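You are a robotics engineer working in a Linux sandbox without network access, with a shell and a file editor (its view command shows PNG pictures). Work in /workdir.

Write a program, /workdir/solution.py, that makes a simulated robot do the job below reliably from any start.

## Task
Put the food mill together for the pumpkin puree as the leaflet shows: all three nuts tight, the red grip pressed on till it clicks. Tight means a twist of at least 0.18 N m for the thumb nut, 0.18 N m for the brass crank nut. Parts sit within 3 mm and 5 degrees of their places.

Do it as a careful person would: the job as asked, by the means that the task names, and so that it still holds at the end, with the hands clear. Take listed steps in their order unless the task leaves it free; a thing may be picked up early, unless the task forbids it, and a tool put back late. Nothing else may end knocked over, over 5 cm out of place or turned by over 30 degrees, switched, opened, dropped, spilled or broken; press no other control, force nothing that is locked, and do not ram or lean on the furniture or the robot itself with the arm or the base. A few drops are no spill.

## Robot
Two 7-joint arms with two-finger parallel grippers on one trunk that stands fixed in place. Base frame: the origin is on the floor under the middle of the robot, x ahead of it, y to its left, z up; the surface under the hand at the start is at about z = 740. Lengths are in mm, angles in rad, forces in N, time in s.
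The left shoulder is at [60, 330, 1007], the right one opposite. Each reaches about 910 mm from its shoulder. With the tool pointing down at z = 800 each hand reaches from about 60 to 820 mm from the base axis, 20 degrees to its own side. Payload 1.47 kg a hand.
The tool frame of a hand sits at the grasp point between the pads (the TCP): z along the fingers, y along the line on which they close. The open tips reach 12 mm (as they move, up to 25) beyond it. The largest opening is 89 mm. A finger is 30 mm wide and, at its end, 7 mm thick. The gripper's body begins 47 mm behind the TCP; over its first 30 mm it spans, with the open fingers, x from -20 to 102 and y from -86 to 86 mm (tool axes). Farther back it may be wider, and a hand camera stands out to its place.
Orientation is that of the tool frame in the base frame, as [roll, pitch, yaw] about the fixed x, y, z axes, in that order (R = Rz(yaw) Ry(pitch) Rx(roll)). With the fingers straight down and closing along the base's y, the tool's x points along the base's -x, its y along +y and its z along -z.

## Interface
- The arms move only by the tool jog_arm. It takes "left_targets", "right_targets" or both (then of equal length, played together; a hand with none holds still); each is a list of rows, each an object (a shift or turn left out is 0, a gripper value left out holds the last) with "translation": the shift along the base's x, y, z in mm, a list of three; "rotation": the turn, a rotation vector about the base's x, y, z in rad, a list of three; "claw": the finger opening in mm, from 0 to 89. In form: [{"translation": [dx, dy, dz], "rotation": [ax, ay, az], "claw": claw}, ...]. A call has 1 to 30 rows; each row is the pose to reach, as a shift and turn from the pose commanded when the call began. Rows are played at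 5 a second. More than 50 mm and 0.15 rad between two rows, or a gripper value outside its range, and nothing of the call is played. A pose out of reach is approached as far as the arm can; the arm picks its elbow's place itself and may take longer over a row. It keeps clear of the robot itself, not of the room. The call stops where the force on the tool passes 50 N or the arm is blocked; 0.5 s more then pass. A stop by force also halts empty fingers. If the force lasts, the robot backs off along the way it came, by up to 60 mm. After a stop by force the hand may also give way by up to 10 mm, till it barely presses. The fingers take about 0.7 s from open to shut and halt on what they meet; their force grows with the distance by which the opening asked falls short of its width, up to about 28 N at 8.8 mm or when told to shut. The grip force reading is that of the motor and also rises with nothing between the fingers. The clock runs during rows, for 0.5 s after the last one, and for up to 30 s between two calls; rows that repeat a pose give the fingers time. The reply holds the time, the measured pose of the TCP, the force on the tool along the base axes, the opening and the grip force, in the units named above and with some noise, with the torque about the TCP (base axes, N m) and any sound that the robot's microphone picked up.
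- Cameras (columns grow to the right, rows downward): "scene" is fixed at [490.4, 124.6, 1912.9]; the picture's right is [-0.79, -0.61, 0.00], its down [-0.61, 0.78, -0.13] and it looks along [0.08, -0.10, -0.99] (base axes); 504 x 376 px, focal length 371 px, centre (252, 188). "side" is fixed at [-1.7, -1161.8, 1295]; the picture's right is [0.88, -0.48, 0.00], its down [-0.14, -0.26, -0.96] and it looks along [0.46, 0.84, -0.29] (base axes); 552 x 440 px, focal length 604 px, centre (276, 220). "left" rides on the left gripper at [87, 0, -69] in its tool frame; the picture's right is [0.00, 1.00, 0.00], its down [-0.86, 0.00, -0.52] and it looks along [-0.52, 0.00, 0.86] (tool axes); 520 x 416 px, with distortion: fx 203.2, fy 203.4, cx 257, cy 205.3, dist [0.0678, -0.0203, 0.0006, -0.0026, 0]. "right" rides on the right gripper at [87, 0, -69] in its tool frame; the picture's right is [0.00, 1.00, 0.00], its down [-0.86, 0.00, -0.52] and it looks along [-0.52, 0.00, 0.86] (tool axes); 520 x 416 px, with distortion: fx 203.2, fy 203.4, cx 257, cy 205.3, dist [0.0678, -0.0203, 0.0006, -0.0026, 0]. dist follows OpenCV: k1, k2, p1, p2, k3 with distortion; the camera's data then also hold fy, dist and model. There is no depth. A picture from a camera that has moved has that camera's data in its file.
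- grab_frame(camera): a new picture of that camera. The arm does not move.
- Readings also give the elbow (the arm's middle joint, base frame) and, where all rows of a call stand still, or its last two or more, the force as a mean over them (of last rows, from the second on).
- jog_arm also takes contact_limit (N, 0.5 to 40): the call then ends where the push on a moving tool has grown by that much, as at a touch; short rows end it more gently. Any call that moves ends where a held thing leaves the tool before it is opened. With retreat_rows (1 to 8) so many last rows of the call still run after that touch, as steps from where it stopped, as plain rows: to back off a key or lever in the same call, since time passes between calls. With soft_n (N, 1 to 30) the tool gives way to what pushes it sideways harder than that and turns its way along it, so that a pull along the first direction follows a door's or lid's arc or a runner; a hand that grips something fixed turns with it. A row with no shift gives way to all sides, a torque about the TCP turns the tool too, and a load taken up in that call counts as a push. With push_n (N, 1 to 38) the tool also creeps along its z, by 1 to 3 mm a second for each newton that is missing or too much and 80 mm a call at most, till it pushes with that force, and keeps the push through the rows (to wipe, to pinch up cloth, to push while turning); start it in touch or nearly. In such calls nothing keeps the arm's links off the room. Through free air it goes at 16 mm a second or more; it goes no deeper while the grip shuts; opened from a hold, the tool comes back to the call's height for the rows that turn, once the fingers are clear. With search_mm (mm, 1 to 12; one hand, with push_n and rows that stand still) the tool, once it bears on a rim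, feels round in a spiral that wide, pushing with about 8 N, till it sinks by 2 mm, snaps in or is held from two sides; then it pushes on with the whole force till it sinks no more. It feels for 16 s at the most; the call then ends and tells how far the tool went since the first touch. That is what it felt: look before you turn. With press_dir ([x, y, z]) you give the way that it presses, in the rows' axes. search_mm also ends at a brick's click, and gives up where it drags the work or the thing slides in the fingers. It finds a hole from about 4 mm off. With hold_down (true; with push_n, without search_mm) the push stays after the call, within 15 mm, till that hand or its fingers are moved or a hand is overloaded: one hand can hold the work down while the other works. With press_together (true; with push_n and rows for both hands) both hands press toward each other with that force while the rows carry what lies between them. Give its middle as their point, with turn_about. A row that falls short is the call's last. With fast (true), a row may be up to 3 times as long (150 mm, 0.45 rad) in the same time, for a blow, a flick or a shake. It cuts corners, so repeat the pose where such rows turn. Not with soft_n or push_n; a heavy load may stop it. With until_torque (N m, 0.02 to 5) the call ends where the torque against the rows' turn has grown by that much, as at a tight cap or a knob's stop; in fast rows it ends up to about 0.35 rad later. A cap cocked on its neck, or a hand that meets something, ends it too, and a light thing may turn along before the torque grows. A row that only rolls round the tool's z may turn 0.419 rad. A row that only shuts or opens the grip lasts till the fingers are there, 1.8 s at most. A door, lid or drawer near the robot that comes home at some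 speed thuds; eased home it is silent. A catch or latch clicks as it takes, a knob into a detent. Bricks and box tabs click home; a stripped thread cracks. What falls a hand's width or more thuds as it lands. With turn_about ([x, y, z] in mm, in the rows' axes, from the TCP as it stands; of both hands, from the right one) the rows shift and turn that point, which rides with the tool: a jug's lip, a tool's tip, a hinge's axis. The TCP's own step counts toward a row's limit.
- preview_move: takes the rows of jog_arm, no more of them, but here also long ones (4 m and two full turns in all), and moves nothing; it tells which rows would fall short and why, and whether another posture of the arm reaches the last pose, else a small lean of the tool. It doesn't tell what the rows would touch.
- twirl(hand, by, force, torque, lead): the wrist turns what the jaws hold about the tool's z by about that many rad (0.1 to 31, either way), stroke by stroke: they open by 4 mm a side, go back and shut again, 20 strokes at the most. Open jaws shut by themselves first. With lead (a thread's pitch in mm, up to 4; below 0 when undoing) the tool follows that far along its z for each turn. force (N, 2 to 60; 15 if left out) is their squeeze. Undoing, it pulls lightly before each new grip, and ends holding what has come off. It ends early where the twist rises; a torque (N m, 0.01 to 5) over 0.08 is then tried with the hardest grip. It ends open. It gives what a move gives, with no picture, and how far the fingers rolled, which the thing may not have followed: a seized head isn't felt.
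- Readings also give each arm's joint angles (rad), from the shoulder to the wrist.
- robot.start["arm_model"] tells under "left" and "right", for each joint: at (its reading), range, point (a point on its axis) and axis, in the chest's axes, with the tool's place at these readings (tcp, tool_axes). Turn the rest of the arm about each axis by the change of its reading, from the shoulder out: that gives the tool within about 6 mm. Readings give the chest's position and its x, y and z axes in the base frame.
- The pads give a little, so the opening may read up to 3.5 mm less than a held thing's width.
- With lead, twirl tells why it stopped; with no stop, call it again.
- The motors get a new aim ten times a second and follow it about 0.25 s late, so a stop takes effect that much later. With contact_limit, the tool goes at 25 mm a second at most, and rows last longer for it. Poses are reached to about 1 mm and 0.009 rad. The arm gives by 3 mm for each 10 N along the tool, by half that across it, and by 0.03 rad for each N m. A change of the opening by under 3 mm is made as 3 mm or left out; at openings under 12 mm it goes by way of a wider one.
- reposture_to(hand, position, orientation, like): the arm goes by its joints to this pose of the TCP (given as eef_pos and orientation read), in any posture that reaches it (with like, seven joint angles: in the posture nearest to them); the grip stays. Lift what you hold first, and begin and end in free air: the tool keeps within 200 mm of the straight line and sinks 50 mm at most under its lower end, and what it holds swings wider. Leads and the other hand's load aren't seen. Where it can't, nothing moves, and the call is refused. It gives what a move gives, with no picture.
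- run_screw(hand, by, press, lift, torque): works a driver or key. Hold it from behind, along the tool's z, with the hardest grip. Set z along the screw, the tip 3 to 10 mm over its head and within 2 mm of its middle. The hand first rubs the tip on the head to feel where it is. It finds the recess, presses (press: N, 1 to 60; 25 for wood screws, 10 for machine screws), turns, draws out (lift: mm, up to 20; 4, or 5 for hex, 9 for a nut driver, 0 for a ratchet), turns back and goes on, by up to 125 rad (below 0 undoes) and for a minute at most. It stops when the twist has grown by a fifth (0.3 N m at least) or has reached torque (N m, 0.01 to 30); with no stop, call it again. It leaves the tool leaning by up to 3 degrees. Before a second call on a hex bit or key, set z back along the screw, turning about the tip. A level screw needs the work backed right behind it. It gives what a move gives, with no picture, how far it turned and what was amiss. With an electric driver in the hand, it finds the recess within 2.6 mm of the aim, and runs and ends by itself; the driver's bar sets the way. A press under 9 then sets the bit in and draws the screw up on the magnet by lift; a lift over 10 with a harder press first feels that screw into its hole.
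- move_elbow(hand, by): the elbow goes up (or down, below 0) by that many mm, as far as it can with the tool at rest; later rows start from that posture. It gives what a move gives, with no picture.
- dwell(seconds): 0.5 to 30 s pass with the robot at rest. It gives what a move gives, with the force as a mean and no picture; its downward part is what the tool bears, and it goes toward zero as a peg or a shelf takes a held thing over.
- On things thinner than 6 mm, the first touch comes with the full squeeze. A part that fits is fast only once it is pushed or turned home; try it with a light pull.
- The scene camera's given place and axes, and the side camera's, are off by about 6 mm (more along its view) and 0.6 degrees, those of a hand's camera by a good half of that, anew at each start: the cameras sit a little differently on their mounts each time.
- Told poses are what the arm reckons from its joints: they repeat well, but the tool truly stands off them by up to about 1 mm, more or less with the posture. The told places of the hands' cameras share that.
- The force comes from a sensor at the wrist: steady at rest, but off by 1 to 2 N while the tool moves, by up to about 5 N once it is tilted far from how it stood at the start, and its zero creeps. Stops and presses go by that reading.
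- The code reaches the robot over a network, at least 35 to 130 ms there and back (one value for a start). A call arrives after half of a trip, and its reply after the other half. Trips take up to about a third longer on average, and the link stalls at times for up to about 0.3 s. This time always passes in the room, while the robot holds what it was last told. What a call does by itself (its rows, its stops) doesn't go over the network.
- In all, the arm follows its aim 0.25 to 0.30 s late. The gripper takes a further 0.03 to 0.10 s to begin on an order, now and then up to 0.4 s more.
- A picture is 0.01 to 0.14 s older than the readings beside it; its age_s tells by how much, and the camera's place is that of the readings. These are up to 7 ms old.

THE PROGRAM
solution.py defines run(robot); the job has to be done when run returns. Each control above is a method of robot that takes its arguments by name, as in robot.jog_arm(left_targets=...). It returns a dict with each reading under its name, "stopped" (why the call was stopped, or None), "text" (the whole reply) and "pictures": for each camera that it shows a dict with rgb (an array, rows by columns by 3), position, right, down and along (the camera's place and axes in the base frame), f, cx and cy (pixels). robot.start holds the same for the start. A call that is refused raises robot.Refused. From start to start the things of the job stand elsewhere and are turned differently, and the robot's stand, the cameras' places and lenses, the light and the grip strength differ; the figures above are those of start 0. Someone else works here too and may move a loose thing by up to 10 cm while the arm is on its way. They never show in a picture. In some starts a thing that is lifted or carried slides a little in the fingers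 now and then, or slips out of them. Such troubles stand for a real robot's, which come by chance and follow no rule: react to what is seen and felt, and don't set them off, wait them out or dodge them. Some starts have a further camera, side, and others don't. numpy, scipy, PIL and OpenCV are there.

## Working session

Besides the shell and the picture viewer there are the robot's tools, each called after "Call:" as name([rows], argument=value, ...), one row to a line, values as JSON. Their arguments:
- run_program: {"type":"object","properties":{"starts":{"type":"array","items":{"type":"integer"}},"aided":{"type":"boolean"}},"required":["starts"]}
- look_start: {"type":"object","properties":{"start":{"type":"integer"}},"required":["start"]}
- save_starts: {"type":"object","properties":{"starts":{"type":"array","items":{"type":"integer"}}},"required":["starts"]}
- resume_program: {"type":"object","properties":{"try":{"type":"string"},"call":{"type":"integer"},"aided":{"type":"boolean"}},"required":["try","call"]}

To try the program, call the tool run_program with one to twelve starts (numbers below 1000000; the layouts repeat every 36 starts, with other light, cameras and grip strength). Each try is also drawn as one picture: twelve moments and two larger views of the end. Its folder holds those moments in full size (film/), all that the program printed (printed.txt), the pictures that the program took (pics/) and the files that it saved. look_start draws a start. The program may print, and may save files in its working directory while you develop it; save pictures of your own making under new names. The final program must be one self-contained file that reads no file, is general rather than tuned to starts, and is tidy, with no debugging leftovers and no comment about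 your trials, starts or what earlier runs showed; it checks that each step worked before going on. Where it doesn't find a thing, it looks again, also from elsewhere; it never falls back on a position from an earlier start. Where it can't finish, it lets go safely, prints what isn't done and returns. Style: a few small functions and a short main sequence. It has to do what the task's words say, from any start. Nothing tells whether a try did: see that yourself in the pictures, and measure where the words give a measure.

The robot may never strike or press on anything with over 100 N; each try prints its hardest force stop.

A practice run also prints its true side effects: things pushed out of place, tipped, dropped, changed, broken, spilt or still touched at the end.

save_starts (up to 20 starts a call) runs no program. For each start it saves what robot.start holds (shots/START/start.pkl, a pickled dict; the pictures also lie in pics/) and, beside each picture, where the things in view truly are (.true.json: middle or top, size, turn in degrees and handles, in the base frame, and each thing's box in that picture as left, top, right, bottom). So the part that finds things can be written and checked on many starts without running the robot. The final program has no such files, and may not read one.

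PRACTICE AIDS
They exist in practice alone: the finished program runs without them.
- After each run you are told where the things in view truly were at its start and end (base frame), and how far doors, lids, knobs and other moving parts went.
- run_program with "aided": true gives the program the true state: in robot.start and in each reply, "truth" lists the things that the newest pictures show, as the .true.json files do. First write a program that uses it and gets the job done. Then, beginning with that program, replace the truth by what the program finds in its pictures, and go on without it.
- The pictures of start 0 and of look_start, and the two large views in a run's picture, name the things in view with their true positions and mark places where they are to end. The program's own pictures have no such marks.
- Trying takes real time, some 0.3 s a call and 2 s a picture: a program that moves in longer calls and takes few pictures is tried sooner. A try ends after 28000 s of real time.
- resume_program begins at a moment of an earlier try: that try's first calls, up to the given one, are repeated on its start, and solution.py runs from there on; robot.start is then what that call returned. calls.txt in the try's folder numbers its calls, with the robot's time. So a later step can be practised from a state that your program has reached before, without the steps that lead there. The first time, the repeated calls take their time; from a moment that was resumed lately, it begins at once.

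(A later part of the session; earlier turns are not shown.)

```bash
cd /workdir && cat src/40_arm.py src/50_plan.py
```

```text
# ---------------------------------------------------------------- arms

REACH = 646                         # from the shoulder to the wrist joint
FOLD = 1.0                          # with the wrist bent up further, the robot picks a posture of its own
GIVE = np.array([0.5, 0.5, 0.7])    # how far the tool gives way for each newton


def hand_pose(place, yaw, lean=0.0):
    """The tool at place, with its camera toward yaw and its fingers leaning that way from straight down."""
    return shift(*place) @ turn(z=yaw) @ turn(y=-lean) @ DOWN


@lru_cache
def hand_points(gap):
    """Points on the pads, and points on the rest of the hand."""
    skins = [block.skin(step) for block, step in zip(hand_shape(gap), (8, 8, 11, 11, 14, 14, 14, 14, 20, 25))]
    return np.vstack(skins[:2]), np.vstack(skins[2:])


def known(*but):
    return [thing for thing in THINGS if thing.pose is not None and thing not in but]


class Ground:
    """A map of the heights of things, and of further points, widened by each of three margins."""
    MARGINS = 2, 6, 14

    def __init__(self, things, points=np.zeros((1, 3))):
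        self.maps = self.highest(np.vstack([points, *[apply(thing.pose, thing.points) for thing in things]]))

    def highest(self, points):
        heights = np.zeros((700, 1000), np.float32)
        np.maximum.at(heights, self.cells(points), points[:, 2])
        return [cv2.dilate(heights, cv2.getStructuringElement(cv2.MORPH_ELLIPSE, (m + 1, m + 1))) + m / 2
                for m in self.MARGINS]

    @staticmethod
    def cells(points):
        return (np.clip(points[..., 0] / 2 + 0.5, 0, 699).astype(int),
                np.clip(points[..., 1] / 2 + 500.5, 0, 999).astype(int))

    def overlaps(self, points):
        """For each margin, how far the points would have to rise to be clear."""
        cells = self.cells(points)
        return [(heights[cells] - points[..., 2]).max(-1) for heights in self.maps]


class Undercut(Ground):
    """Such a map in which there is room under the flare and the handle of the bowl."""

    def __init__(self, things):
        super().__init__(things)
        points = [apply(thing.pose, thing.points) * (1, 1, -(thing is BOWL or thing.mounted)) for thing in things]
        self.roofs = [2000 - depths for depths in self.highest(np.vstack(points) + 2000 * UP)]

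    def overlaps(self, points):
        cells, z = self.cells(points), points[..., 2]
        return [((heights[cells] - z) * (z > roofs[cells])).max(-1) for heights, roofs in zip(self.maps, self.roofs)]

    def overhangs(self, points):
        roofs = self.roofs[1][self.cells(points)]
        return ((points[:, 2] < roofs) & (roofs < TABLE + 200)).any()


class Arm:
    """An arm with its hand and camera.

    load is the part in its fingers, held that part's pose in the tool, and origin the pose that it was taken from.
    """

    def __init__(self, robot, side):
        self.robot, self.side = robot, side
        self.model = {name: np.array(value) for name, value in robot.start['arm_model'][side].items()}
        self.chest = shift(*robot.start['chest position'])
        self.shoulder = apply(self.chest, self.model['point'][0])
        self.roll_sense = -np.sign(self.model['axis'][6] @ self.model['tool_axes'][2])
        self.home = hand_pose((310, self.shoulder[1], 1060), 0)
        self.wall = abs(self.shoulder[1]) + 150     # the y that it keeps short of; at first no more than it needs
        self.camera_error = self.held = self.origin = np.eye(4)
        self.load = self.other = None
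        self.steadying = False
        self.read(robot.start)
        self.rest = self.wrench

    def read(self, reply):
        def reading(name):
            return np.array(reply[f'{self.side}_{name}'])
        self.pose = shift(*reading('eef_pos'))
        self.pose[:3, :3] = Rotation.from_euler('xyz', reading('orientation')).as_matrix()
        self.gap, self.joints = float(reading('finger_gap')), reading('joint angles')
        self.wrench, self.text = np.r_[reading('wrist_force'), reading('torque')], reply['text']
        if self.load:
            self.load.pose = self.pose @ self.held
            if self.gap < HOLDS[self.load].width - 5:
                part, self.load = self.load, None
                part.pose, part.fallen = None, True
                raise Failed(f'the {part.name} slipped out of the fingers')

    @property
    def strain(self):
        """The force and torque on the tool, beyond what it last read in free air."""
        return self.wrench - self.rest

    @property
    def yielded(self):
        """How far the tool has given way to that force."""
        return np.clip(GIVE * self.strain[:3], -5, (5, 5, 20))

    def look(self):
        return View(self.robot.grab_frame(camera=self.side)['pictures'][self.side], self)

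    def forward(self, joints):
        """The tool's pose and the elbow's place at these joint angles."""
        model, links = self.model, [self.chest]
        for point, axis, change in zip(model['point'], model['axis'], joints - model['at']):
            links.append(links[-1] @ about(point, turn(*axis * change)))
        tool = shift(*model['tcp'])
        tool[:3, :3] = model['tool_axes'].T
        return links[-1] @ tool, apply(links[4], model['point'][3])

    def posture(self, pose):
        """Joint angles for a tool pose, with the elbow up and away from the wall."""
        def misses(joints):
            tool, elbow = self.forward(joints)
            return np.r_[(tool - pose)[:3, 3], 300 * rotation_vector(tool @ inv(pose)),
                         3 * joints[2], joints[4], 0.1 * max(elbow[1] + 175 - self.wall, 0)]
        outward = self.outward(pose)
        roll = np.clip(wrap(twist(pose @ DOWN) - outward), -3, 3)
        usual = outward * self.model['axis'][0, 2], 0.1, 0, 2, 0, 1.2 - tilt(pose @ DOWN), self.roll_sense * roll
        low, high = self.model['range'].T
        return min((least_squares(misses, np.clip(start, low, high), bounds=(low, high), ftol=1e-4)
                    for start in (usual, [*self.joints[:6], usual[6]])), key=lambda result: result.cost).x

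    def wrist(self, poses):
        """Where the wrist joint is with the tool at these poses."""
        along = poses[..., :3, 2]
        behind = poses[..., :3, 3] - 247 * along
        inward = self.shoulder - behind
        return behind + 76 * unit(inward - along * (inward * along).sum(-1, keepdims=True))

    def stretch(self, poses):
        return norm(self.wrist(poses) - self.shoulder, axis=-1)

    def fold(self, poses):
        """About how far the wrist is bent up with the tool at these poses and the elbow high."""
        lean, (x, y, z) = tilt(poses @ DOWN), (poses[:, :3, 3] - 247 * poses[:, :3, 2] - self.shoulder).T
        wrist = hypot(x, y) + 1j * z - 76 * np.exp(1j * lean)
        return lean - 1.35 - np.angle(wrist) + np.arccos(np.minimum(abs(wrist) / 702 + 49 / abs(wrist), 1))

    def room(self, poses, body):
        """How far the wrist, and points that ride with the tool, keep off the wall."""
        return self.wall - np.maximum(apply(poses, body)[..., 1].max(-1), self.wrist(poses)[..., 1] + 100)

    def outward(self, poses):
        return heading(poses[..., :3, 3] - self.shoulder)

    def coordinates(self, pose, roll=0.0):
        """Place, lean and yaw of a tool pose, with the yaw counted as the wrist would roll to it."""
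        near = self.outward(pose) + roll
        yaw = near + wrap(twist(pose @ DOWN) - near)
        return np.r_[pose[:3, 3], rotation_vector(pose @ DOWN @ turn(z=-yaw))[:2], yaw]

    def way_to(self, target, step=45):
        """Poses from here to the target, a row apart."""
        a, b = self.coordinates(self.pose, self.roll_sense * self.joints[6]), self.coordinates(target)
        count = 1 + int(max(norm((b - a)[:3]) / step, (norm((b - a)[3:5]) + abs(b - a)[5]) / 0.14))
        return [shift(*c[:3]) @ turn(*c[3:5]) @ turn(z=c[5]) @ DOWN for c in np.linspace(a, b, count + 1)[1:]]

    def play(self, poses, claws=None, **options):
        """Plays tool poses as rows, with one finger opening or one for each; tells why it stopped, if it did."""
        claws = np.broadcast_to(claws, len(poses))
        for first in range(0, len(poses), 30):
            rows = [{'translation': (pose - self.pose)[:3, 3].tolist(),
                     'rotation': rotation_vector(pose @ inv(self.pose)).tolist(),
                     **({} if claw is None else {'claw': float(claw)})}
                    for pose, claw in zip(poses[first:first + 30], claws[first:])]
            try:
                reply = self.robot.jog_arm(**{f'{self.side}_targets': rows}, **options)
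            except self.robot.Refused as reason:
                raise Failed(f'a move of the {self.side} hand was refused ({reason})')
            self.read(reply)
            if reply['stopped']:
                return reply['stopped']

    def follow(self, poses, claw=None):
        """Moves through free air; a second go makes up for a start at which the tool had given way."""
        stopped = self.play([*poses, poses[-1]], claw)
        if not stopped and not self.is_at(poses[-1]):
            stopped = self.play([*self.way_to(poses[-1]), poses[-1]])
        self.confirm(poses[-1], stopped)

    def is_at(self, target):
        miss = inv(target) @ self.pose
        return norm(miss[:3, 3]) < 4 and norm(rotation_vector(miss)) < 0.04

    def confirm(self, target, stopped):
        if not self.is_at(target):
            raise Failed(f'the {self.side} hand fell short ({stopped or "out of reach"})')
        self.rest = self.wrench

    def feel(self, target):
        """Moves slowly toward the target; tells whether it touched something on the way."""
        step = 2 if norm((target - self.pose)[:3, 3]) < 25 else 3.5
        return bool(self.play([*self.way_to(target, step), target], contact_limit=4))

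    def within_reach(self, pose):
        """The pose, drawn in toward the shoulder as far as need be."""
        while self.stretch(pose) > REACH + 2:
            pose = shift(*2 * unit(self.shoulder[:2] - pose[:2, 3])) @ pose
        return pose

    def rise(self, height):
        self.follow([self.within_reach(pose) for pose in self.way_to(shift(z=height) @ self.pose, 15)])

    def back_out(self, body):
        """Takes points that ride with the tool out from under the bowl, by the shortest free and level way."""
        ground = Undercut(known(self.load))
        if not ground.overhangs(apply(self.pose, body)):
            return
        for reach, way in product(range(10, 100, 10), around(16)):
            moves = np.array([shift(r * cos(way), r * sin(way)) for r in range(10, reach + 1, 10)])
            poses = shift(z=5) @ moves @ self.pose
            if not (ground.overhangs(apply(poses[-1], body)) or ground.overlaps(apply(poses, body))[0].max() > 0
                    or self.stretch(poses[-1]) > REACH):
                self.origin = moves[-1] @ self.origin
                return self.follow(poses)

    def travel(self, target, claw=None):
        """Moves up, over all things and down to the target, once the other arm has made room."""
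        if target is not self.home and not self.other.steadying:
            self.other.park()
        load = [apply(self.held, self.load.points[::5])] if self.load else []
        body = np.vstack([*hand_points(20), *hand_points(round(max(self.gap, 20))), *load])
        ground = Ground(known(self.load), apply(self.other.pose, hand_points(89)[1]))

        def lack(poses):
            points = apply(poses, body)
            return np.maximum(ground.overlaps(points)[-1], TABLE + 70 - points[..., 2].min(1))

        if self.pose[2, 3] < TABLE + 110:
            self.back_out(body)
        way = np.array([self.pose, *self.way_to(target)])
        heights = way[:, 2, 3] + np.maximum(lack(way) + 25, 0)
        for index, pose in enumerate(way):
            pose[2, 3] = min(heights[:index + 3].max(), heights[max(index - 2, 0):].max())
            pose[:] = self.within_reach(pose)
            if 0 < index < len(way) - 1:
                pose[1, 3] -= max(20 - self.room(pose, body), 0)
        if norm(way[0] - self.pose) > 3:
            self.follow(self.way_to(way[0]))
        self.swing(way[1:], lambda poses: (lack(poses) + 10, 12 - self.room(poses, body)))
        if norm((target - self.pose)[:3, 3]) > 3 or abs((claw or self.gap) - self.gap) > 2:
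            self.follow(self.way_to(target), claw)

    def swing(self, way, dangers):
        """Goes by the joints to the end of the way; by stages, or else by rows, where it would stray into danger."""
        joints = self.posture(way[-1])
        tools, elbows = map(np.array, zip(*map(self.forward, np.linspace(self.joints, joints, 15))))
        strays = joints[5] < -FOLD or tools[:, 2, 3].min() < tools[[0, -1], 2, 3].min() - 45 or any(
            danger.max() > max(0, danger[0], danger[-1]) + 1 for danger in (*dangers(tools), elbows[:, 1] + 150 - self.wall))
        if strays and len(way) > 1:
            self.swing(way[:len(way) // 2], dangers)
            self.swing(way[len(way) // 2:], dangers)
        elif strays or not self.reposture(way[-1], joints):
            self.follow([pose for start, end in zip([self.pose, *way], way) for pose in bridge(start, end)])

    def reposture(self, target, joints):
        """Goes by the joints to the target; tells whether the robot agreed to that."""
        try:
            reply = self.robot.reposture_to(hand=self.side, position=target[:3, 3].tolist(), like=joints.tolist(),
                                            orientation=Rotation.from_matrix(target[:3, :3]).as_euler('xyz').tolist())
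        except self.robot.Refused:
            return False
        self.read(reply)
        self.confirm(target, reply['stopped'])
        return True

    def park(self):
        if norm((self.pose - self.home)[:3, 3]) > 20:
            self.travel(self.home)

    def shut_on(self, width):
        """Shuts the fingers; tells whether they met something of that width."""
        self.play([self.pose] * 2, 0)
        return -4.5 < self.gap - width < 2.5

    def let_go(self, more=18, ease=None):
        """Eases off the force on the tool, by a known shift or as far as it has yielded; then opens the fingers by so much."""
        self.load, self.steadying, claw = None, False, min(self.gap + more, 89)
        self.play([shift(*ease or self.yielded) @ self.pose] * 4, [None, None, claw, claw])


def bridge(start, end):
    """The pose end, after as many others as it takes to cover the distance to it in rows."""
    back = (start - end)[:3, 3]
    count = 1 + int(norm(back) / 48)
    return [shift(*back * k / count) @ end for k in range(count - 1, -1, -1)]
# ---------------------------------------------------------------- planning

APPROACH = shift(z=-55)
NOTCH = 0.133           # the turn between the poses of an arc


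@dataclass
class Hold:
    """The ways to grip a part."""
    width: float
    zone: tuple                     # the stretch of its z that the pads are to bear on
    levels: tuple                   # how high over its bottom the fingers may end
    pitches: range                  # how far the fingers may lean off its z, in degrees
    spins: tuple = tuple(around(24))
    offsets: tuple = (0,)           # along its x
    twins: tuple = (np.eye(4),)     # the ways round that serve alike

    @property
    def opening(self):
        return round(self.width + 18)

    @property
    def tips(self):
        """Where the open fingers end, in the tool's frame."""
        return [(0, side * self.opening / 2, fingertip(self.opening)) for side in (-1, 1)]

    @property
    def spare(self):
        """How far short of a grasp the fingers may stop."""
        return np.clip(self.zone[1] - self.levels[0] - 4, 2.2, 7)

    def grasp(self, level, pitch, spin=0.0, offset=0.0):
        """A tool pose in the part's frame."""
        hand = hand_pose((offset, 0, 0), spin, radians(pitch)) @ shift(z=9 - fingertip(self.width))
        return shift(z=level - self.lowest(hand, round(self.width))) @ hand

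    @staticmethod
    def lowest(hand, gap):
        return min(apply(hand, pad.corners)[:, 2].min() for pad in hand_shape(gap)[:2])

    def grasps(self, pose, floor, overturned=False):
        """The grasps of the part at this pose that keep off the floor, and how poorly each of them bears."""
        twins, pitches = self.twins, self.pitches
        if overturned:
            twins, pitches = [shift(z=sum(self.zone)) @ DOWN], range(-120, 121, 8)
        for twin, level, pitch, spin, offset in product(twins, self.levels, pitches, self.spins, self.offsets):
            hand = pose @ twin @ self.grasp(level, pitch, spin, offset)
            up = UP - hand[:3, 1] * hand[2, 1]
            if hand[2, 2] > 0 or up[2] < 0.3:
                continue
            lowest = min(self.lowest(hand, gap) for gap in (round(self.width), self.opening))
            grasp = inv(pose) @ shift(*up / up[2] * max(floor + 0.8 - lowest, 0)) @ hand
            x, _, z = apply(inv(grasp) @ twin, np.linspace((offset, 0, self.zone[0]), (offset, 0, self.zone[1]), 20)).T
            bears = np.mean((abs(x) < 14) & (abs(fingertip(self.width) - 12.5 - z) < 12))
            poorly = max(1 - bears * max(np.ptp(self.zone) / 9, 1), 0)
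            if poorly < 0.6:
                yield grasp, 2 * poorly + 0.004 * abs(offset - self.offsets[0])


@dataclass
class Seat:
    """Where a part goes."""
    host: Thing
    x: float                        # along the host's x
    height: float                   # of its bottom over the table
    entry: float                    # how far above that it first meets the mill
    spins: tuple = tuple(around(24))
    travel: float = 0               # how far it goes down when it is fastened
    rock: float = 0                 # how far it has to be rocked to pass the shoulder of the shaft

    @property
    def home(self):
        return shift(z=-self.travel) @ self.pose

    @property
    def pose(self):
        base = (BOWL if self.host is PADDLE and BAR.mounted else self.host).pose        # the bar centres the shaft
        x, y, _ = apply(base, (self.x, 0, TABLE + self.height + self.entry - base[2, 3]))
        return shift(x, y, TABLE + self.height) @ turn(z=twist(self.host.pose))


NUT_HOLD = Hold(25.2, (5, 15), (2.5, -1), range(-120, 121, 8))
PIN_HOLD = Hold(8, (12, 25), (13,), range(48, 81, 8), offsets=(PIN,))
HOLDS = {DISC: Hold(18, (5, 21), (10, 6), range(-24, 25, 8)),
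         PADDLE: Hold(11.6, (62, 87), (62,), range(-24, 49, 8)),
         SLEEVE: Hold(22, (20, 47), (28, 18), range(-88, 89, 8), twins=(np.eye(4), shift(z=47) @ DOWN)),
         BAR: Hold(28, (0, 6), (0.8,), range(-15, 16, 5), (0, pi), (0, -20, 20, -40, 40)),
         CRANK: Hold(24, (0, 10), (2,), range(-24, 25, 8), (0, pi), (30, 18, 42, 6, 54)),
         GRIP: Hold(27.6, (28, 38), (20,), range(-120, 121, 8)),
         **dict.fromkeys((*THUMB_NUTS, BRASS_NUT), NUT_HOLD)}
SEATS = {DISC: Seat(BOWL, 0, 33, 0),
         PADDLE: Seat(DISC, 0, 36.3, 18, (0,)),
         SLEEVE: Seat(PADDLE, 0, 66, 78, rock=0.12),
         BAR: Seat(BOWL, 0, 113.4, 31, (0, pi), rock=0.18),
         THUMB_NUTS[0]: Seat(BOWL, STUD, 126.8, 5, travel=6.8),
         THUMB_NUTS[1]: Seat(BOWL, -STUD, 126.8, 5, travel=6.8),
         CRANK: Seat(PADDLE, 0, 123.5, 21, (0,)),
         BRASS_NUT: Seat(PADDLE, 0, 139, 5, travel=5.5),
         GRIP: Seat(CRANK, PIN, 135, 13.5, travel=1.5)}


def effort(arm, poses, ground, gap, rise=0.0):
    """How awkward each tool pose is; infinite where it or the pose so much above is out of reach, or it hits something."""
    lean, outward = tilt(poses @ DOWN), arm.outward(poses)
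    roll = abs(wrap(twist(poses @ DOWN) - outward))
    sideways = sin(lean) * sin(heading(poses[:, :3, 2]) - outward)
    stretch = np.maximum(arm.stretch(poses), arm.stretch(shift(z=rise) @ poses))
    cost = (0.3 * lean + 0.6 * lean ** 2 + 0.4 * sideways ** 2 + 0.03 * roll ** 2 + np.maximum(-poses[:, 2, 0], 0)
            + 0.2 * stretch / REACH + 0.03 * np.maximum(stretch + 8 - REACH, 0)
            + np.maximum(-arm.wrist(poses)[:, 1] / arm.shoulder[1], 0) + 6 * np.maximum(arm.fold(poses) + 0.1 - FOLD, 0))
    able = ((stretch < REACH) & (roll < 2.45) & (lean < 1.55) & (norm(arm.wrist(poses)[:, :2], axis=1) > 230)
            & (poses[:, 1, 3] / arm.shoulder[1] > -0.7))
    if able.any():
        pads, rest = (apply(poses[able], points) for points in hand_points(gap))
        wrist = (poses[able, :3, 3] - 247 * poses[able, :3, 2] - np.outer(45 + 76 * sin(lean[able]), UP))[:, None]
        rest = np.hstack([rest, wrist + [(x, y, 0) for x, y in product((-25, 0, 25), repeat=2)]])
        hits, close, near = (overlap > 0 for overlap in ground.overlaps(np.hstack([pads, rest])))
        low = rest[:, len(hand_points(gap)[1]) // 8:, 2].min(1) - TABLE
        room = np.minimum(low - 10, arm.room(poses[able], hand_points(gap)[1]))
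        cost[able] += np.where(hits | (room < 8), np.inf, close + 0.3 * near + np.maximum(1 - room / 40, 0))
    return np.where(able, cost, np.inf)


def plan_carry(arms, part, start, goals, rise, sweep, avoid=()):
    """The cheapest way to take the part from start to one of the goals: its cost, the arm, the grasp and the goal.

    Grasps with a fingertip near one of the places in avoid are shunned.
    """
    hold, ground, undercut, best = HOLDS[part], Ground(known(part)), Undercut(known(part)), (np.inf,)
    floor = max(apply(start, part.points)[:, 2].min(), TABLE)
    options = list(hold.grasps(start, floor, part.overturned(start)))
    if not options:
        return best
    grasps, costs = map(np.array, zip(*options))
    hands, goals = start @ grasps, np.concatenate([goals @ twin for twin in hold.twins])
    costs += sweep.clutter(apply(hands, hand_points(hold.opening)[0]), floor)
    costs += sum(2 * np.exp(-(norm(apply(hands, hold.tips) - place, axis=2).min(1) / 10) ** 2) for place in avoid)
    for arm in arms:
        picks = costs + np.maximum(effort(arm, hands, undercut, hold.opening, 40),
                                   effort(arm, hands @ APPROACH, ground, hold.opening, 40))
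        for index in picks.argsort():
            if picks[index] >= best[0]:
                break
            ends = goals @ grasps[index]
            totals = (picks[index] + effort(arm, ends, ground, hold.opening, rise)
                      + 0.02 * np.maximum(arm.stretch(ends) + 25 + 100 * SEATS[part].rock - REACH, 0))
            if totals.min() < best[0]:
                best = totals.min(), arm, grasps[index], goals[totals.argmin()]
    return best


def free_spot(part, attitude, sweep):
    """The shift to where, within reach of both arms, the table has most room for the part in this attitude."""
    spots = np.array([shift(x, y) for x, y in product(range(420, 561, 15), range(-180, 181, 15))])
    room = np.array([(r * cos(a), r * sin(a), TABLE) for r in range(0, 50, 4) for a in around(48)])
    covered = apply(spots, np.vstack([room, apply(rest(part, attitude), part.points[::4])]) * (1, 1, 0) + TABLE * UP)
    costs = (10 * (Ground(known(part)).overlaps(covered)[-1] > 0) + sweep.clutter(covered, TABLE)
             + norm(spots[:, :2, 3] - (470, 0), axis=1) / 1500)
    return spots[costs.argmin()]


def stopovers(part, sweep):
    """For each way that the part can be put down, its poses on a free spot."""
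    standing = [] if part is GRIP else [turn(z=twist(SEATS[part].pose))]
    lying = ([shift(*-part.pose[:3, 3]) @ part.pose] if part.overturned(part.pose)
             else [turn(y=radians(tip)) for tip in part.rests if tip > 80])
    for attitude in standing + [turn(z=toward) @ way for way in lying for toward in around(8)]:
        yield free_spot(part, attitude, sweep) @ np.array([rest(part, attitude @ turn(z=spin)) for spin in SEATS[part].spins])


def rightings(part, sweep):
    """Poses on a free spot that one grasp can give an overturned part, and from which it topples to a usual rest."""
    ways = {CRANK: [(70, 0), (70, pi)], PADDLE: [(32, -1.5), (8, 1.6)]}.get(part, product([100], around(24)))
    poses = [rest(part, turn(z=toward) @ turn(y=radians(tip)) @ turn(z=spin)) for tip, spin in ways for toward in around(12)]
    return free_spot(part, np.eye(4), sweep) @ np.array(poses)


def plan_drag(arms, part, sweep):
    """The best way to draw the part back with shut fingertips on its top: the cost, the arm and the tool's two poses.

    A part on its side is best drawn toward its bottom, on which it may then land.
    """
    points, ground, undercut, plans = apply(part.pose, part.points), Ground(known(part)), Undercut(known(part)), []
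    top = points[points[:, 2] > points[:, 2].max() - 3]
    room = np.vstack([points[::3] + (20 * cos(a), 20 * sin(a), 0) for a in around(6)])
    for arm, yaw, aside in product(arms, around(24), np.outer((0, -0.2, 0.2, -0.4, 0.4), top[-1] - top[0])):
        back = shift(-50 * cos(yaw), -50 * sin(yaw))
        hands = np.array([shift(*top.mean(0) + aside) @ turn(z=yaw) @ hand_pose((4, 0, 0), 0, lean) @ shift(15, 0, -fingertip(0))
                          for lean in radians(range(8, 65, 8))])
        costs = (np.max([effort(arm, shift(z=6) @ hands @ APPROACH, ground, 0, 30),
                         *(effort(arm, move @ hands, undercut, 0) for move in (shift(z=6), np.eye(4), back))], 0)
                 + (back[:3, 3] @ part.pose[:3, 2] + norm(aside)) / 30
                 + 3 * sweep.clutter(apply(back, room), TABLE) + 5 * (undercut.overlaps(apply(back, points))[0] > 0))
        plans += [(cost, arm, hand, back @ hand) for cost, hand in zip(costs, hands)]
    return min(plans, key=lambda plan: plan[0])


def turning_arc(arm, nut, ground):
    """The best run of free tool poses that grip the nut and go clockwise round it; and its worth."""
    base, best = shift(*SEATS[nut].home[:3, 3]), (0, None)
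    for pitch in range(0, 33, 8):
        poses = np.array([base @ NUT_HOLD.grasp(3.5, pitch, arm.outward(base) + a) for a in np.arange(2.39, -2.4, -NOTCH)])
        blocked = effort(arm, poses, ground, NUT_HOLD.opening, 35) > 1.5
        for run in np.split(np.arange(len(poses)), np.flatnonzero(np.diff(blocked)) + 1):
            worth = np.sqrt(len(run)) * (1.3 if pitch == 0 else 1 - pitch / 100)
            if not blocked[run[0]] and len(run) > 4 and worth > best[0]:
                best = worth, poses[run]
    return best


def plan_steadying(arms):
    """Which arm holds the crank by its pin, with which grasp, and the arc on which the other one turns the brass nut."""
    hands = np.array([CRANK.pose @ grasp for grasp, _ in PIN_HOLD.grasps(CRANK.pose, TABLE)])
    ground, best = Ground(known()), (-np.inf,)
    for arm in arms:
        costs = np.maximum(*(effort(arm, hands @ back, ground, 30, 40) for back in (np.eye(4), APPROACH)))
        fair = costs < costs.min() + 1.5
        for hand, cost in zip(hands[fair], costs[fair]):
            body = apply(hand, np.vstack([block.skin(5) for block in hand_shape(30)]))
            worth, arc = turning_arc(arm.other, BRASS_NUT, Ground(known(BRASS_NUT), body + (0, 0, 6)))
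            if worth and min(worth, 5) - cost > best[0]:
                best = min(worth, 5) - cost, arm, inv(CRANK.pose) @ hand, arc
    return best[1:]
```

```bash
cd /workdir && cat src/60_look.py src/80_run.py src/90_debug.py build.sh
```

```text
# ---------------------------------------------------------------- looking round

FLAT = (20, 20, 0.01, 1e-5, 1e-5, 0.3)
NUDGES = np.array([shift(x, y) @ turn(z=yaw / 50) for x, y, yaw in product(range(-18, 19, 2), range(-18, 19, 2), range(-8, 9))])
TURNS = np.array([turn(z=yaw) for yaw in around(240)])


def nearest(arms, place):
    return min(arms, key=lambda arm: norm(arm.shoulder - place))


def overview(arms, attempt=0):
    """Views of the whole table, from other places at each attempt."""
    views = []
    for arm in arms:
        for x, y in (400, 300), (670, 320), (680, 150), (480, 70):
            place = np.array([x + 25 * sin(2 * attempt), (y - 40 * sin(attempt) ** 2) * np.sign(arm.shoulder[1]), 1000])
            arm.travel(hand_pose(place, 0, 0.3 + x / 3000), 89)
            views.append(arm.look())
    return views


def close_views(arm, place, way=0, low=False):
    """Two views from above of what lies at this place, set apart across this heading."""
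    views, height = [], 820 if low else max([930] + [thing.place[2] + 75 for thing in known() if thing.mounted])
    sides = place[:2] - (70, 0) + np.outer((-1, 1), (-sin(way), cos(way))) * (50 if low else 80)
    for x, y in sorted(sides, key=lambda side: norm(side - arm.pose[:2, 3])):
        ahead = np.clip(x, 400, 750)
        pose = hand_pose((ahead, min(y, arm.wall - 135), height), 0, np.clip(0.45 + (x - ahead) / 280, 0, 0.75))
        lack = Ground(known()).overlaps(apply(pose, np.vstack(hand_points(89))))[-1]
        arm.travel(shift(z=max(lack + 15, 0)) @ pose, 89)
        views.append(arm.look())
    return views


def calibrate(arm):
    """Corrects the arm's camera, and the bowl's pose, by three views of the bowl."""
    toward = (BOWL.place - arm.shoulder)[:2]
    place, views, results = (*arm.shoulder[:2] + toward * min(1, 640 / norm(toward)), 965), [], []
    for roll in -1.7, 0, 1.7:
        arm.travel(hand_pose(place, heading(toward) + roll), 89)
        views.append(arm.look())
    for depth in range(-10, 11, 5):
        arm.camera_error = shift(z=depth)
        pose = fit(BOWL, BOWL.pose, views, slack=FLAT, reaches=(10, 8, 6, 5, 4, 3, 2, 2), calibrate=arm)
        results.append((match(BOWL, pose, views)[0], pose, arm.camera_error))
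    share, BOWL.pose, arm.camera_error = max(results, key=lambda result: result[0])
    return share > 0.45


def find_wall(views):
    """The y of the wall on the left: its foot is a dark line all along the table."""
    x, y = np.meshgrid(np.arange(420, 950, 6), np.arange(400, 900, 3))
    dips, across = [], np.ones((21, 1))
    for view in views:
        pixels = view.project(np.dstack([x, y, 0 * x + TABLE]))
        light = np.log(sample(view.image.mean(2), pixels) + 15)
        seen = cv2.erode(sample(view.clear, pixels, cv2.INTER_NEAREST), across)
        dips.append(np.ma.masked_where(seen == 0, cv2.morphologyEx(light, cv2.MORPH_BLACKHAT, across)))
    dips = np.ma.hstack(dips)
    darkness = np.ma.median(dips, axis=1).filled(0) * (dips.count(1) > 40)
    return y[darkness.argmax(), 0] if darkness.max() > 0.15 else None


def find_fixtures(arms):
    """Finds the wall, the bowl and the leaflets and corrects the cameras; gives the views of the table."""
    for attempt in range(3):
        views, BOWL.pose = overview(arms, attempt), None
        share, BOWL.pose = find(BOWL, Sweep(views, TABLE_AREA), [], 3, FLAT)
        if share and all(calibrate(arm) for arm in arms[::-1]):
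            break
    else:
        raise Failed('the bowl was not found')
    wall = find_wall([view for view in views if view.eye[1] > 0])
    for arm in arms:
        arm.wall = wall or arm.wall
    for leaflet in LEAFLETS:
        share, pose = find(leaflet, Sweep(views, LEAFLET_AREA, known()), known(), 2, FLAT)
        leaflet.pose = pose if share > 0.35 else None
    return views


def find_parts(views, first=None, wrong=()):
    """Finds all loose parts anew, beginning with first, which is not at any of the wrong places."""
    loose = sorted((part for part in PARTS if not part.mounted), key=lambda part: part is not first)
    sweep = Sweep(views, TABLE_AREA, known(*loose))
    for part in loose:
        part.pose = None
    for part in loose:
        share, pose = find(part, sweep, known(), 12 if part in (PADDLE, SLEEVE, first) else 5,
                           wrong=wrong if part is first else ())
        part.pose = pose if share > (0.05 if part is first else 0.2) else None


def find_near(part, pose, reach, views):
    place = apply(pose, part.middle)[:2]
    return find(part, Sweep(views, (place - reach, place + reach), known()), known(), hints=[pose])


def settle(part, views):
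    """Sets the part's pose upright, lying or overturned, if it is nearly so and the views agree with that about as well."""
    others, lean = known(part), tilt(part.pose)
    tip = min((tip for tip in radians(part.tips) if abs(sin(2 * tip)) < 0.3), key=lambda tip: abs(tip - lean))
    if abs(tip - lean) < 0.55:
        pose = about(part.place, turn(*unit(np.cross(UP, part.pose[:3, 2])) * (tip - lean))) @ part.pose
        lowered = shift(z=TABLE - apply(pose, part.points)[:, 2].min()) @ pose
        share, pose = best_fit(part, [pose, lowered], views, others, (5, 5, 5, 1e-4, 1e-4, 0.2))
        if share > match(part, part.pose, views, others)[0] - (0.12 if tip and abs(tip - lean) < 0.2 else 0.04):
            part.pose = pose
    part.pose = on_table(part, part.pose)


def locate(arms, part):
    """Finds a loose part from close by, searching the table again where it is not there; gives the close views."""
    wrong = []
    for attempt in range(5):
        if part.pose is None:
            find_parts(overview(arms, attempt + 1), part, wrong)
        if part.pose is not None:
            place, pose, part.pose = part.place, part.pose, None
            arm = nearest(arms, place)
            views = close_views(arm, place, attempt)
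            share, pose = find_near(part, pose, 125, views)
            if HOLDS[part] is NUT_HOLD and share > 0.15 and (share < 0.45 or tilt(pose) > 0.15 or part.fallen):
                views += close_views(arm, pose[:3, 3], heading(pose[:3, 2]), low=True)      # its collar shows edge-on
                share, pose = find_near(part, pose, 30, views)
            if share > 0.34 - 0.03 * attempt:
                part.pose = pose
                settle(part, views)
                return views
            if share < 0.2:
                wrong.append(place)
    raise Failed(f'the {part.name} was not found')


def refit_loose(arm, part, views):
    """Takes a last look, from right before the part, to update its pose and make sure of it."""
    view, others = arm.look(), known(part)
    own = [earlier for earlier in views if earlier.arm is arm]      # the two arms differ a little on where things are
    lean = 1e-4 if min(abs(tilt(part.pose) - radians(part.tips))) < 0.002 else 0.1
    pose = fit(part, part.pose, [view, *own], others, (3, 3, 2 if own else 0.3, lean, lean, 0.1))
    if match(part, pose, [view], others)[0] < 0.2:
        raise Failed(f'the {part.name} is not where it was')
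    part.pose = on_table(part, pose)


def move(thing, pose):
    """Gives the thing a new pose, and takes its riders along."""
    change = pose @ inv(thing.pose)
    for member in thing, *thing.riders:
        member.pose = change @ member.pose


def locate_mill(arms):
    """Finds the bowl again, in case it was moved; gives close views of it."""
    for attempt in range(4):
        views = close_views(nearest(arms, BOWL.place), BOWL.place, attempt)
        if refit_mill(views, 0.45 - 0.04 * attempt):
            return views
        share, pose = find(BOWL, Sweep(overview(arms, attempt), TABLE_AREA), [], 3, FLAT)
        if share > 0.2:
            move(BOWL, pose)
    raise Failed('the bowl was not found')


def refit_mill(views, least=0.3):
    """Updates the mill's pose, which may have been nudged; tells whether the views bear it out."""
    others = known(BOWL, *BOWL.riders)
    if match(BOWL, BOWL.pose, views, others)[1] < 100:
        return True
    starts = likeliest(BOWL, BOWL.pose, views, others, about(BOWL.pose[:3, 3], NUDGES), 3)
    share, pose = best_fit(BOWL, [BOWL.pose, *starts], views, others, (3, 3, 0.01, 1e-5, 1e-5, 0.03))
    if share > least:
        move(BOWL, pose)
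    return share > least


def refit_part(part, views):
    """Updates the pose of a part in the mill, which may have turned, dipped or gone down; tells whether it shows there."""
    seat, dips = SEATS[part], (0, 0.1) if part is CRANK and not BRASS_NUT.done else (0,)
    starts = [part.pose] if part is PADDLE else [shift(z=-down) @ seat.pose for down in {0, seat.travel}]
    if part is CRANK or part is PADDLE and len(views) > 1:
        level = shift(*seat.pose[:3, 3]) @ turn(z=twist(part.pose))
        for dip in dips:
            starts += [level @ turn(y=dip), *likeliest(part, level @ turn(y=dip), views, (), about(level[:3, 3], TURNS), 3)]
    share, pose = best_fit(part, starts, views, known(part, *part.riders), (1, 1, 0.4 + seat.travel / 5, 0.01, 0.01, 0.02))
    if share < (0.35 if part is CRANK else 0.25):
        return False
    move(part, pose)
    return True


def inspect(arm, *parts):
    """Takes a look to update the poses of the mill and of these parts in it."""
    view = arm.look()
    if not refit_mill([view]):
        raise Failed('the bowl is not where it was')
    for part in parts:
        if not refit_part(part, [view]):
            raise Failed(f'the {part.name} is not in its place')


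def refit_load(arm, view, gauged=False):
    """Updates how the part lies in the fingers, where it may have slid or swung, and takes it out of the view.

    A height that was gauged by touch is kept, for the picture tells little along its line of sight.
    """
    part, pads, results = arm.load, arm.pose @ shift(z=15), []
    for index, (slide, swing) in enumerate([(0, 0), *product((0, 4, 8), (0, -0.2, 0.2))]):
        start = shift(z=-slide) @ pads @ turn(y=swing) @ inv(pads) @ part.pose
        slack = (2, 0.7, 1, 0.03, 0.1, 0.03) if index else (2, 0.7, 0.4, 0.015, 0.015, 0.03)
        pose = fit(part, start, [view], slack=slack, axes=arm.pose[:3, :3], reaches=(6, 5, 4, 3, 2, 2))
        results.append((match(part, pose, [view])[0] - 0.06 * bool(index), pose))
    pose = max(results, key=lambda result: result[0])[1]
    sight = unit(part.place - view.eye)
    part.pose = shift(*gauged * sight * (part.pose - pose)[2, 3] / min(sight[2], -0.3)) @ pose
    arm.held = inv(arm.pose) @ part.pose
    view.blank(view.clear, part)
# ---------------------------------------------------------------- the job

STEPS = [(DISC, None), (PADDLE, None), (SLEEVE, None), (BAR, None), *[(nut, fasten_bar) for nut in THUMB_NUTS],
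         (CRANK, None), (BRASS_NUT, fasten_crank), (GRIP, fasten_grip)]


def withdraw(arms):
    """Puts back what the hands carry, lets go of all else and takes them out of the way."""
    for arm in sorted(arms, key=lambda arm: arm.steadying):
        if arm.load:
            with suppress(Failed):
                set_down(arm, arm.origin)
        if arm.load:
            arm.feel(shift(z=TABLE - arm.pose[2, 3]) @ arm.pose)
        arm.let_go()
        arm.park()


def assemble(arms, part, fasten):
    """Mounts a part and fastens it, trying again after mishaps."""
    avoid = []
    for _ in range(12):
        try:
            if not part.mounted:
                carry(arms, part, avoid)
            if part.mounted and fasten:
                fasten(arms, part)
            part.done = part.mounted
            if part.done:
                return
        except Failed as trouble:
            print(f'Trying again: {trouble}.')
            withdraw(arms)
            views = locate_mill(arms)
            if part.pose is None or part.pose[2, 3] > TABLE + 28:
                sits(part, views)
    raise Failed(f'the {part.name} could not be fitted')


def run(robot):
    arms = left, right = Arm(robot, 'left'), Arm(robot, 'right')
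    left.other, right.other = right, left
    for thing in THINGS:
        thing.pose, thing.mounted, thing.done, thing.fallen = None, False, False, False
    try:
        find_parts(find_fixtures(arms))
        for part, fasten in STEPS:
            assemble(arms, part, fasten)
        set_crank(arms, radians(1.6))
    except Failed as trouble:
        undone = ', '.join(part.name for part, _ in STEPS if not part.done)
        print(f'Not done: {undone or "the crank along the bar"} ({trouble}).')
    with suppress(Failed):
        withdraw(arms)


# ================================================================ debug appendix
import pickle, time, traceback
np.set_printoptions(precision=1, suppress=True, linewidth=250)
_MAXFAIL, _MAXWALL = 5, 4500
_LOG, _VIEWS, _S = open('log.txt', 'w'), open('views.pkl', 'wb'), dict(n=0, t=0, truth={}, t0=time.time(), depth=0)
_NM = {'bowl': 'food mill bowl', 'sieve disc': 'sieve disc', 'paddle': 'mill paddle', 'cross bar': 'cross bar', 'crank': 'mill crank', 'red grip': 'crank grip',
       'brass nut': 'brass crank nut', 'first thumb nut': 'thumb nut', 'second thumb nut': 'thumb nut', 'sleeve': 'bearing sleeve', 'leaflet': 'leaflet'}
_CEN = {'bowl': (-25.5, 11, 66), 'sieve disc': (0, 0, 10.5), 'paddle': (0, 16, 54), 'cross bar': (0, 0, 3), 'crank': (33, 0, 12.5), 'red grip': (0, 0, 21), 'sleeve': (0, 0, 23.5), 'leaflet': (96, 0, 133)}


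def _log(*a):
    print('%4d t%.0f w%.0f' % (_S['n'], _S['t'], time.time() - _S['t0']), ' ' * _S['depth'], *a, file=_LOG, flush=True)


def _desc(t, pose=None):
    pose = t.pose if pose is None else pose
    if pose is None:
        return t.name + ' None'
    c = apply(pose, _CEN.get(t.name, (0, 0, 7.5)))
    s = '%s %s y%.1f t%.1f' % (t.name, c, np.degrees(twist(pose)), np.degrees(tilt(pose)))
    T = _S['truth'].get(_NM[t.name])
    if T:
        x = min(T, key=lambda x: norm(c - x['centre']))
        s += ' ERR %s (y%d t%d)' % (c - x['centre'], x['yaw'], x['tilt'])
    return s


class _Proxy:
    def __init__(self, robot):
        self.r, self.start, self.Refused = robot, robot.start, robot.Refused

    def __getattr__(self, name):
        def call(**kw):
            try:
                o = getattr(self.r, name)(**kw)
            except self.Refused as e:
                _log('REFUSED', name, str(e)[:300])
                raise
            _S['n'] += 1
            if time.time() - _S['t0'] > _MAXWALL:
                raise RuntimeError('dev guard: time')
            _S['t'] = o.get('time', _S['t'])
            if o.get('truth') and name == 'grab_frame':
                for k in {t['name'] for t in o['truth']}:
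                    _S['truth'][k] = [t for t in o['truth'] if t['name'] == k]
            if name != 'grab_frame':
                h = 'left' if 'left_targets' in kw or kw.get('hand') == 'left' else 'right'
                extra = [l[:200] for l in o['text'].split('\n') if l and not l.startswith(('left_', 'right_', 'chest', 'time', 'stops so', 'left joints', 'right joints', 'truth'))]
                _log('.', h[0], len(kw.get(h + '_targets', [])) or name[:3], {k: v for k, v in kw.items() if 'targets' not in k and k not in ('press_dir', 'position', 'orientation', 'like', 'hand')} or '', np.array(o[h + '_eef_pos']), np.degrees(o[h + '_orientation']),
                     'F', o[h + '_wrist_force'], 'T', o[h + '_torque'], 'g', o[h + '_finger_gap'], 'q', np.array(o[h + '_joint angles']), 'Ey', o[h + '_elbow'][1], extra or '')
            return o
        return call


_look = Arm.look


def _look2(arm):
    v = _look(arm)
    v.n = _S['n']
    p = dict(v.lens)
    p['rgb'] = cv2.imencode('.png', p['rgb'])[1]
    pickle.dump(dict(n=v.n, picture=p, side=arm.side, pose=arm.pose, gap=arm.gap, error=arm.camera_error, truth=dict(_S['truth']), load=arm.load and THINGS.index(arm.load),
                     poses=[t.pose for t in THINGS], mounted=[t.mounted for t in THINGS]), _VIEWS)
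    _VIEWS.flush()
    _log('look', arm.side)
    return v


Arm.look = _look2


def _trace(name, after=None, before=None):
    f = globals()[name]

    def g(*a, **kw):
        if before:
            _log('>', name, before(*a, **kw))
        _S['depth'] += 1
        try:
            r = f(*a, **kw)
        except Failed as e:
            _log('FAILED in', name, e)
            if e is not _S.get('last'):
                _S['last'], _S['fails'] = e, _S.get('fails', 0) + 1
            if _S['fails'] >= _MAXFAIL or 'blocked' in str(e):
                raise RuntimeError('dev guard')
            raise
        finally:
            _S['depth'] -= 1
        if after:
            _log('=', name, after(r, *a, **kw))
        return r
    globals()[name] = g


_match = match


def match(*a):
    _S['match'] = r = _match(*a)
    return r


def _plan(r, arms, part, start, *a):
    if len(r) < 2:
        return 'none'
    return '%.2f %s lean %.0f>%.0f yaw %.0f>%.0f goal %s' % (r[0], r[1].side, *[np.degrees(f(p @ r[2] @ DOWN)) for f in (tilt, twist) for p in (start, r[3])], r[3][:3, 3])


_trace('find', lambda r, t, *a, **k: '%.2f %s' % (r[0], _desc(t, r[1]) if r[1] is not None else t.name))
_trace('calibrate', lambda r, arm: '%s %s %s %s' % (r, arm.camera_error[:3, 3], np.degrees(rotation_vector(arm.camera_error)), _desc(BOWL)))
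_trace('find_wall', lambda r, v: r)
_trace('settle', lambda r, t, v: _desc(t))
_bf = best_fit


def best_fit(*a):
    r = _bf(*a)
    _S['match'] = r[0], _S['match'][1]
    return r


_trace('refit_mill', lambda r, *a: '%s m%.2f/%d %s' % (r, *_S['match'], _desc(BOWL)))
_trace('refit_part', lambda r, t, *a: '%s m%.2f/%d %s' % (r, *_S['match'], _desc(t)))
_trace('refit_load', lambda r, arm, v, *a: 'from %s moved %s %s %s' % (_S['held'][:3, 3], (arm.held - _S['held'])[:3, 3], np.degrees(rotation_vector(arm.held @ inv(_S['held']))), _desc(arm.load)))
_rl = refit_load


def refit_load(arm, view, *a):
    _S['held'] = arm.held
    clear = view.clear.copy()
    _rl(arm, view, *a)
    clear, view.clear = view.clear, clear
    _log('  load match %.2f/%d' % _match(arm.load, arm.load.pose, [view]))
    view.clear = clear


_trace('plan_carry', _plan)
_trace('pick', lambda r, arm, part, *a: 'm%.2f gap %.1f %s' % (_S['match'][0], arm.gap, _desc(part)), lambda arm, part, *a: part.name)
_trace('insert', lambda r, *a: '', lambda *a: '')
_trace('set_down', None, lambda *a: '')
_trace('lower', lambda r, arm, h: '%s above %.1f' % (r, arm.pose[2, 3] - h[2, 3]))
_trace('pass_rim', lambda r, arm, h: '%s above %.1f' % (r, arm.pose[2, 3] - h[2, 3]), lambda arm, h: 'above %.1f' % (arm.pose[2, 3] - h[2, 3]))
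_trace('sits', lambda r, t, v: '%s %s' % (r, t.name))
_trace('assemble', lambda r, arms, t, f: 'DONE ' + t.name, lambda arms, t, f: t.name)
_trace('screw', lambda r, arm, t, *a, **k: '%s %s' % (r, t.name), lambda arm, t, arc, *a, **k: '%s arc %d pitch %.0f' % (arm.side, len(arc), np.degrees(tilt(arc[0] @ DOWN))))
_trace('set_crank', lambda *a: 'SET', lambda *a: '')
_trace('carry')
_trace('drag', None, lambda *a: '')
_trace('plan_drag', lambda r, *a: '%.2f %s lean %.0f yaw %.0f' % (r[0], r[1].side, np.degrees(tilt(r[2] @ DOWN)), np.degrees(twist(r[2] @ DOWN))))
_trace('next_carry', lambda r, *a: len(r[0]) > 1 and '%s %.2f tilt %.0f' % (r[1] is insert, r[0][0], np.degrees(tilt(r[0][3]))))
_trace('caught', lambda r, arm: '%s %s' % (r, arm.load.name), lambda arm: '')
_trace('gauge', lambda r, arm, t: _desc(arm.load, arm.pose @ arm.held))
_play, _strokes = Arm.play, strokes


def strokes(*a):
    _S['turned'] = a[3]
    try:
        return _strokes(*a)
    finally:
        _S['turned'] = None


def _play2(arm, *a, **k):
    before, shut = arm.pose, arm.gap < 30
    r = _play(arm, *a, **k)
    if _S.get('turned') is not None and shut and arm.gap < 30:
        _S['turned'] -= rotation_vector(arm.pose @ inv(before))[2]
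        tq = arm.strain[5] + np.cross(arm.pose[:3, 3] - pivot(arm.pose), arm.strain[:3])[2] / 1000
        if _S['turned'] > 36.5 or tq > 0.06 or arm.other.steadying and _S['turned'] % 6 < 0.85:
            arm.robot.grab_frame(camera=arm.side)
            T = _S['truth']
            if T:
                nut = min(T.get('thumb nut', []) + T.get('brass crank nut', []), key=lambda x: norm(x['centre'] - pivot(arm.pose)))
                _log('TQ %.2f tq %.2f gap %.1f z %.1f nut %d bowl %d %s paddle %d crank %d' % (_S['turned'], tq, arm.gap, pivot(arm.pose)[2], nut['yaw'], T['food mill bowl'][0]['yaw'], T['food mill bowl'][0]['centre'][:2], T['mill paddle'][0]['yaw'], T['mill crank'][0]['yaw']))
    return r


Arm.play = _play2
_trace('locate', None, lambda arms, t: t.name)
for _n in 'fasten_bar', 'fasten_crank', 'fasten_grip':
    _trace(_n, None, lambda *a: '')
STEPS = [(p, f and globals()[f.__name__]) for p, f in STEPS]
_RECHECK = False
if _RECHECK:
    STEPS.insert(6, STEPS[4])
_ONLY_LOCATE = False
if _ONLY_LOCATE:
    def assemble(arms, part, fasten):
        if HOLDS[part] is NUT_HOLD:
            locate(arms, part)
            arms[0].look()
        if part is GRIP:
            raise Failed('enough')
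_run = run


def run(robot):
    try:
        _run(_Proxy(robot))
    except Exception:
        _log(traceback.format_exc())
        print('CRASH', traceback.format_exc()[-300:])
    _log('END')
#!/bin/bash
cd /workdir
join() { first=1; for f in "$@"; do [ $first = 1 ] || printf '\n\n'; first=0; sed -e :a -e '/^\n*$/{$d;N;ba' -e '}' $f; done; }
if [ "$1" = clean ]; then join src/[1-8]*.py > solution.py; else join src/[1-9]*.py > solution.py; fi
python3 -m py_compile solution.py && wc -l solution.py; python3 -m pyflakes solution.py 2>/dev/null
```

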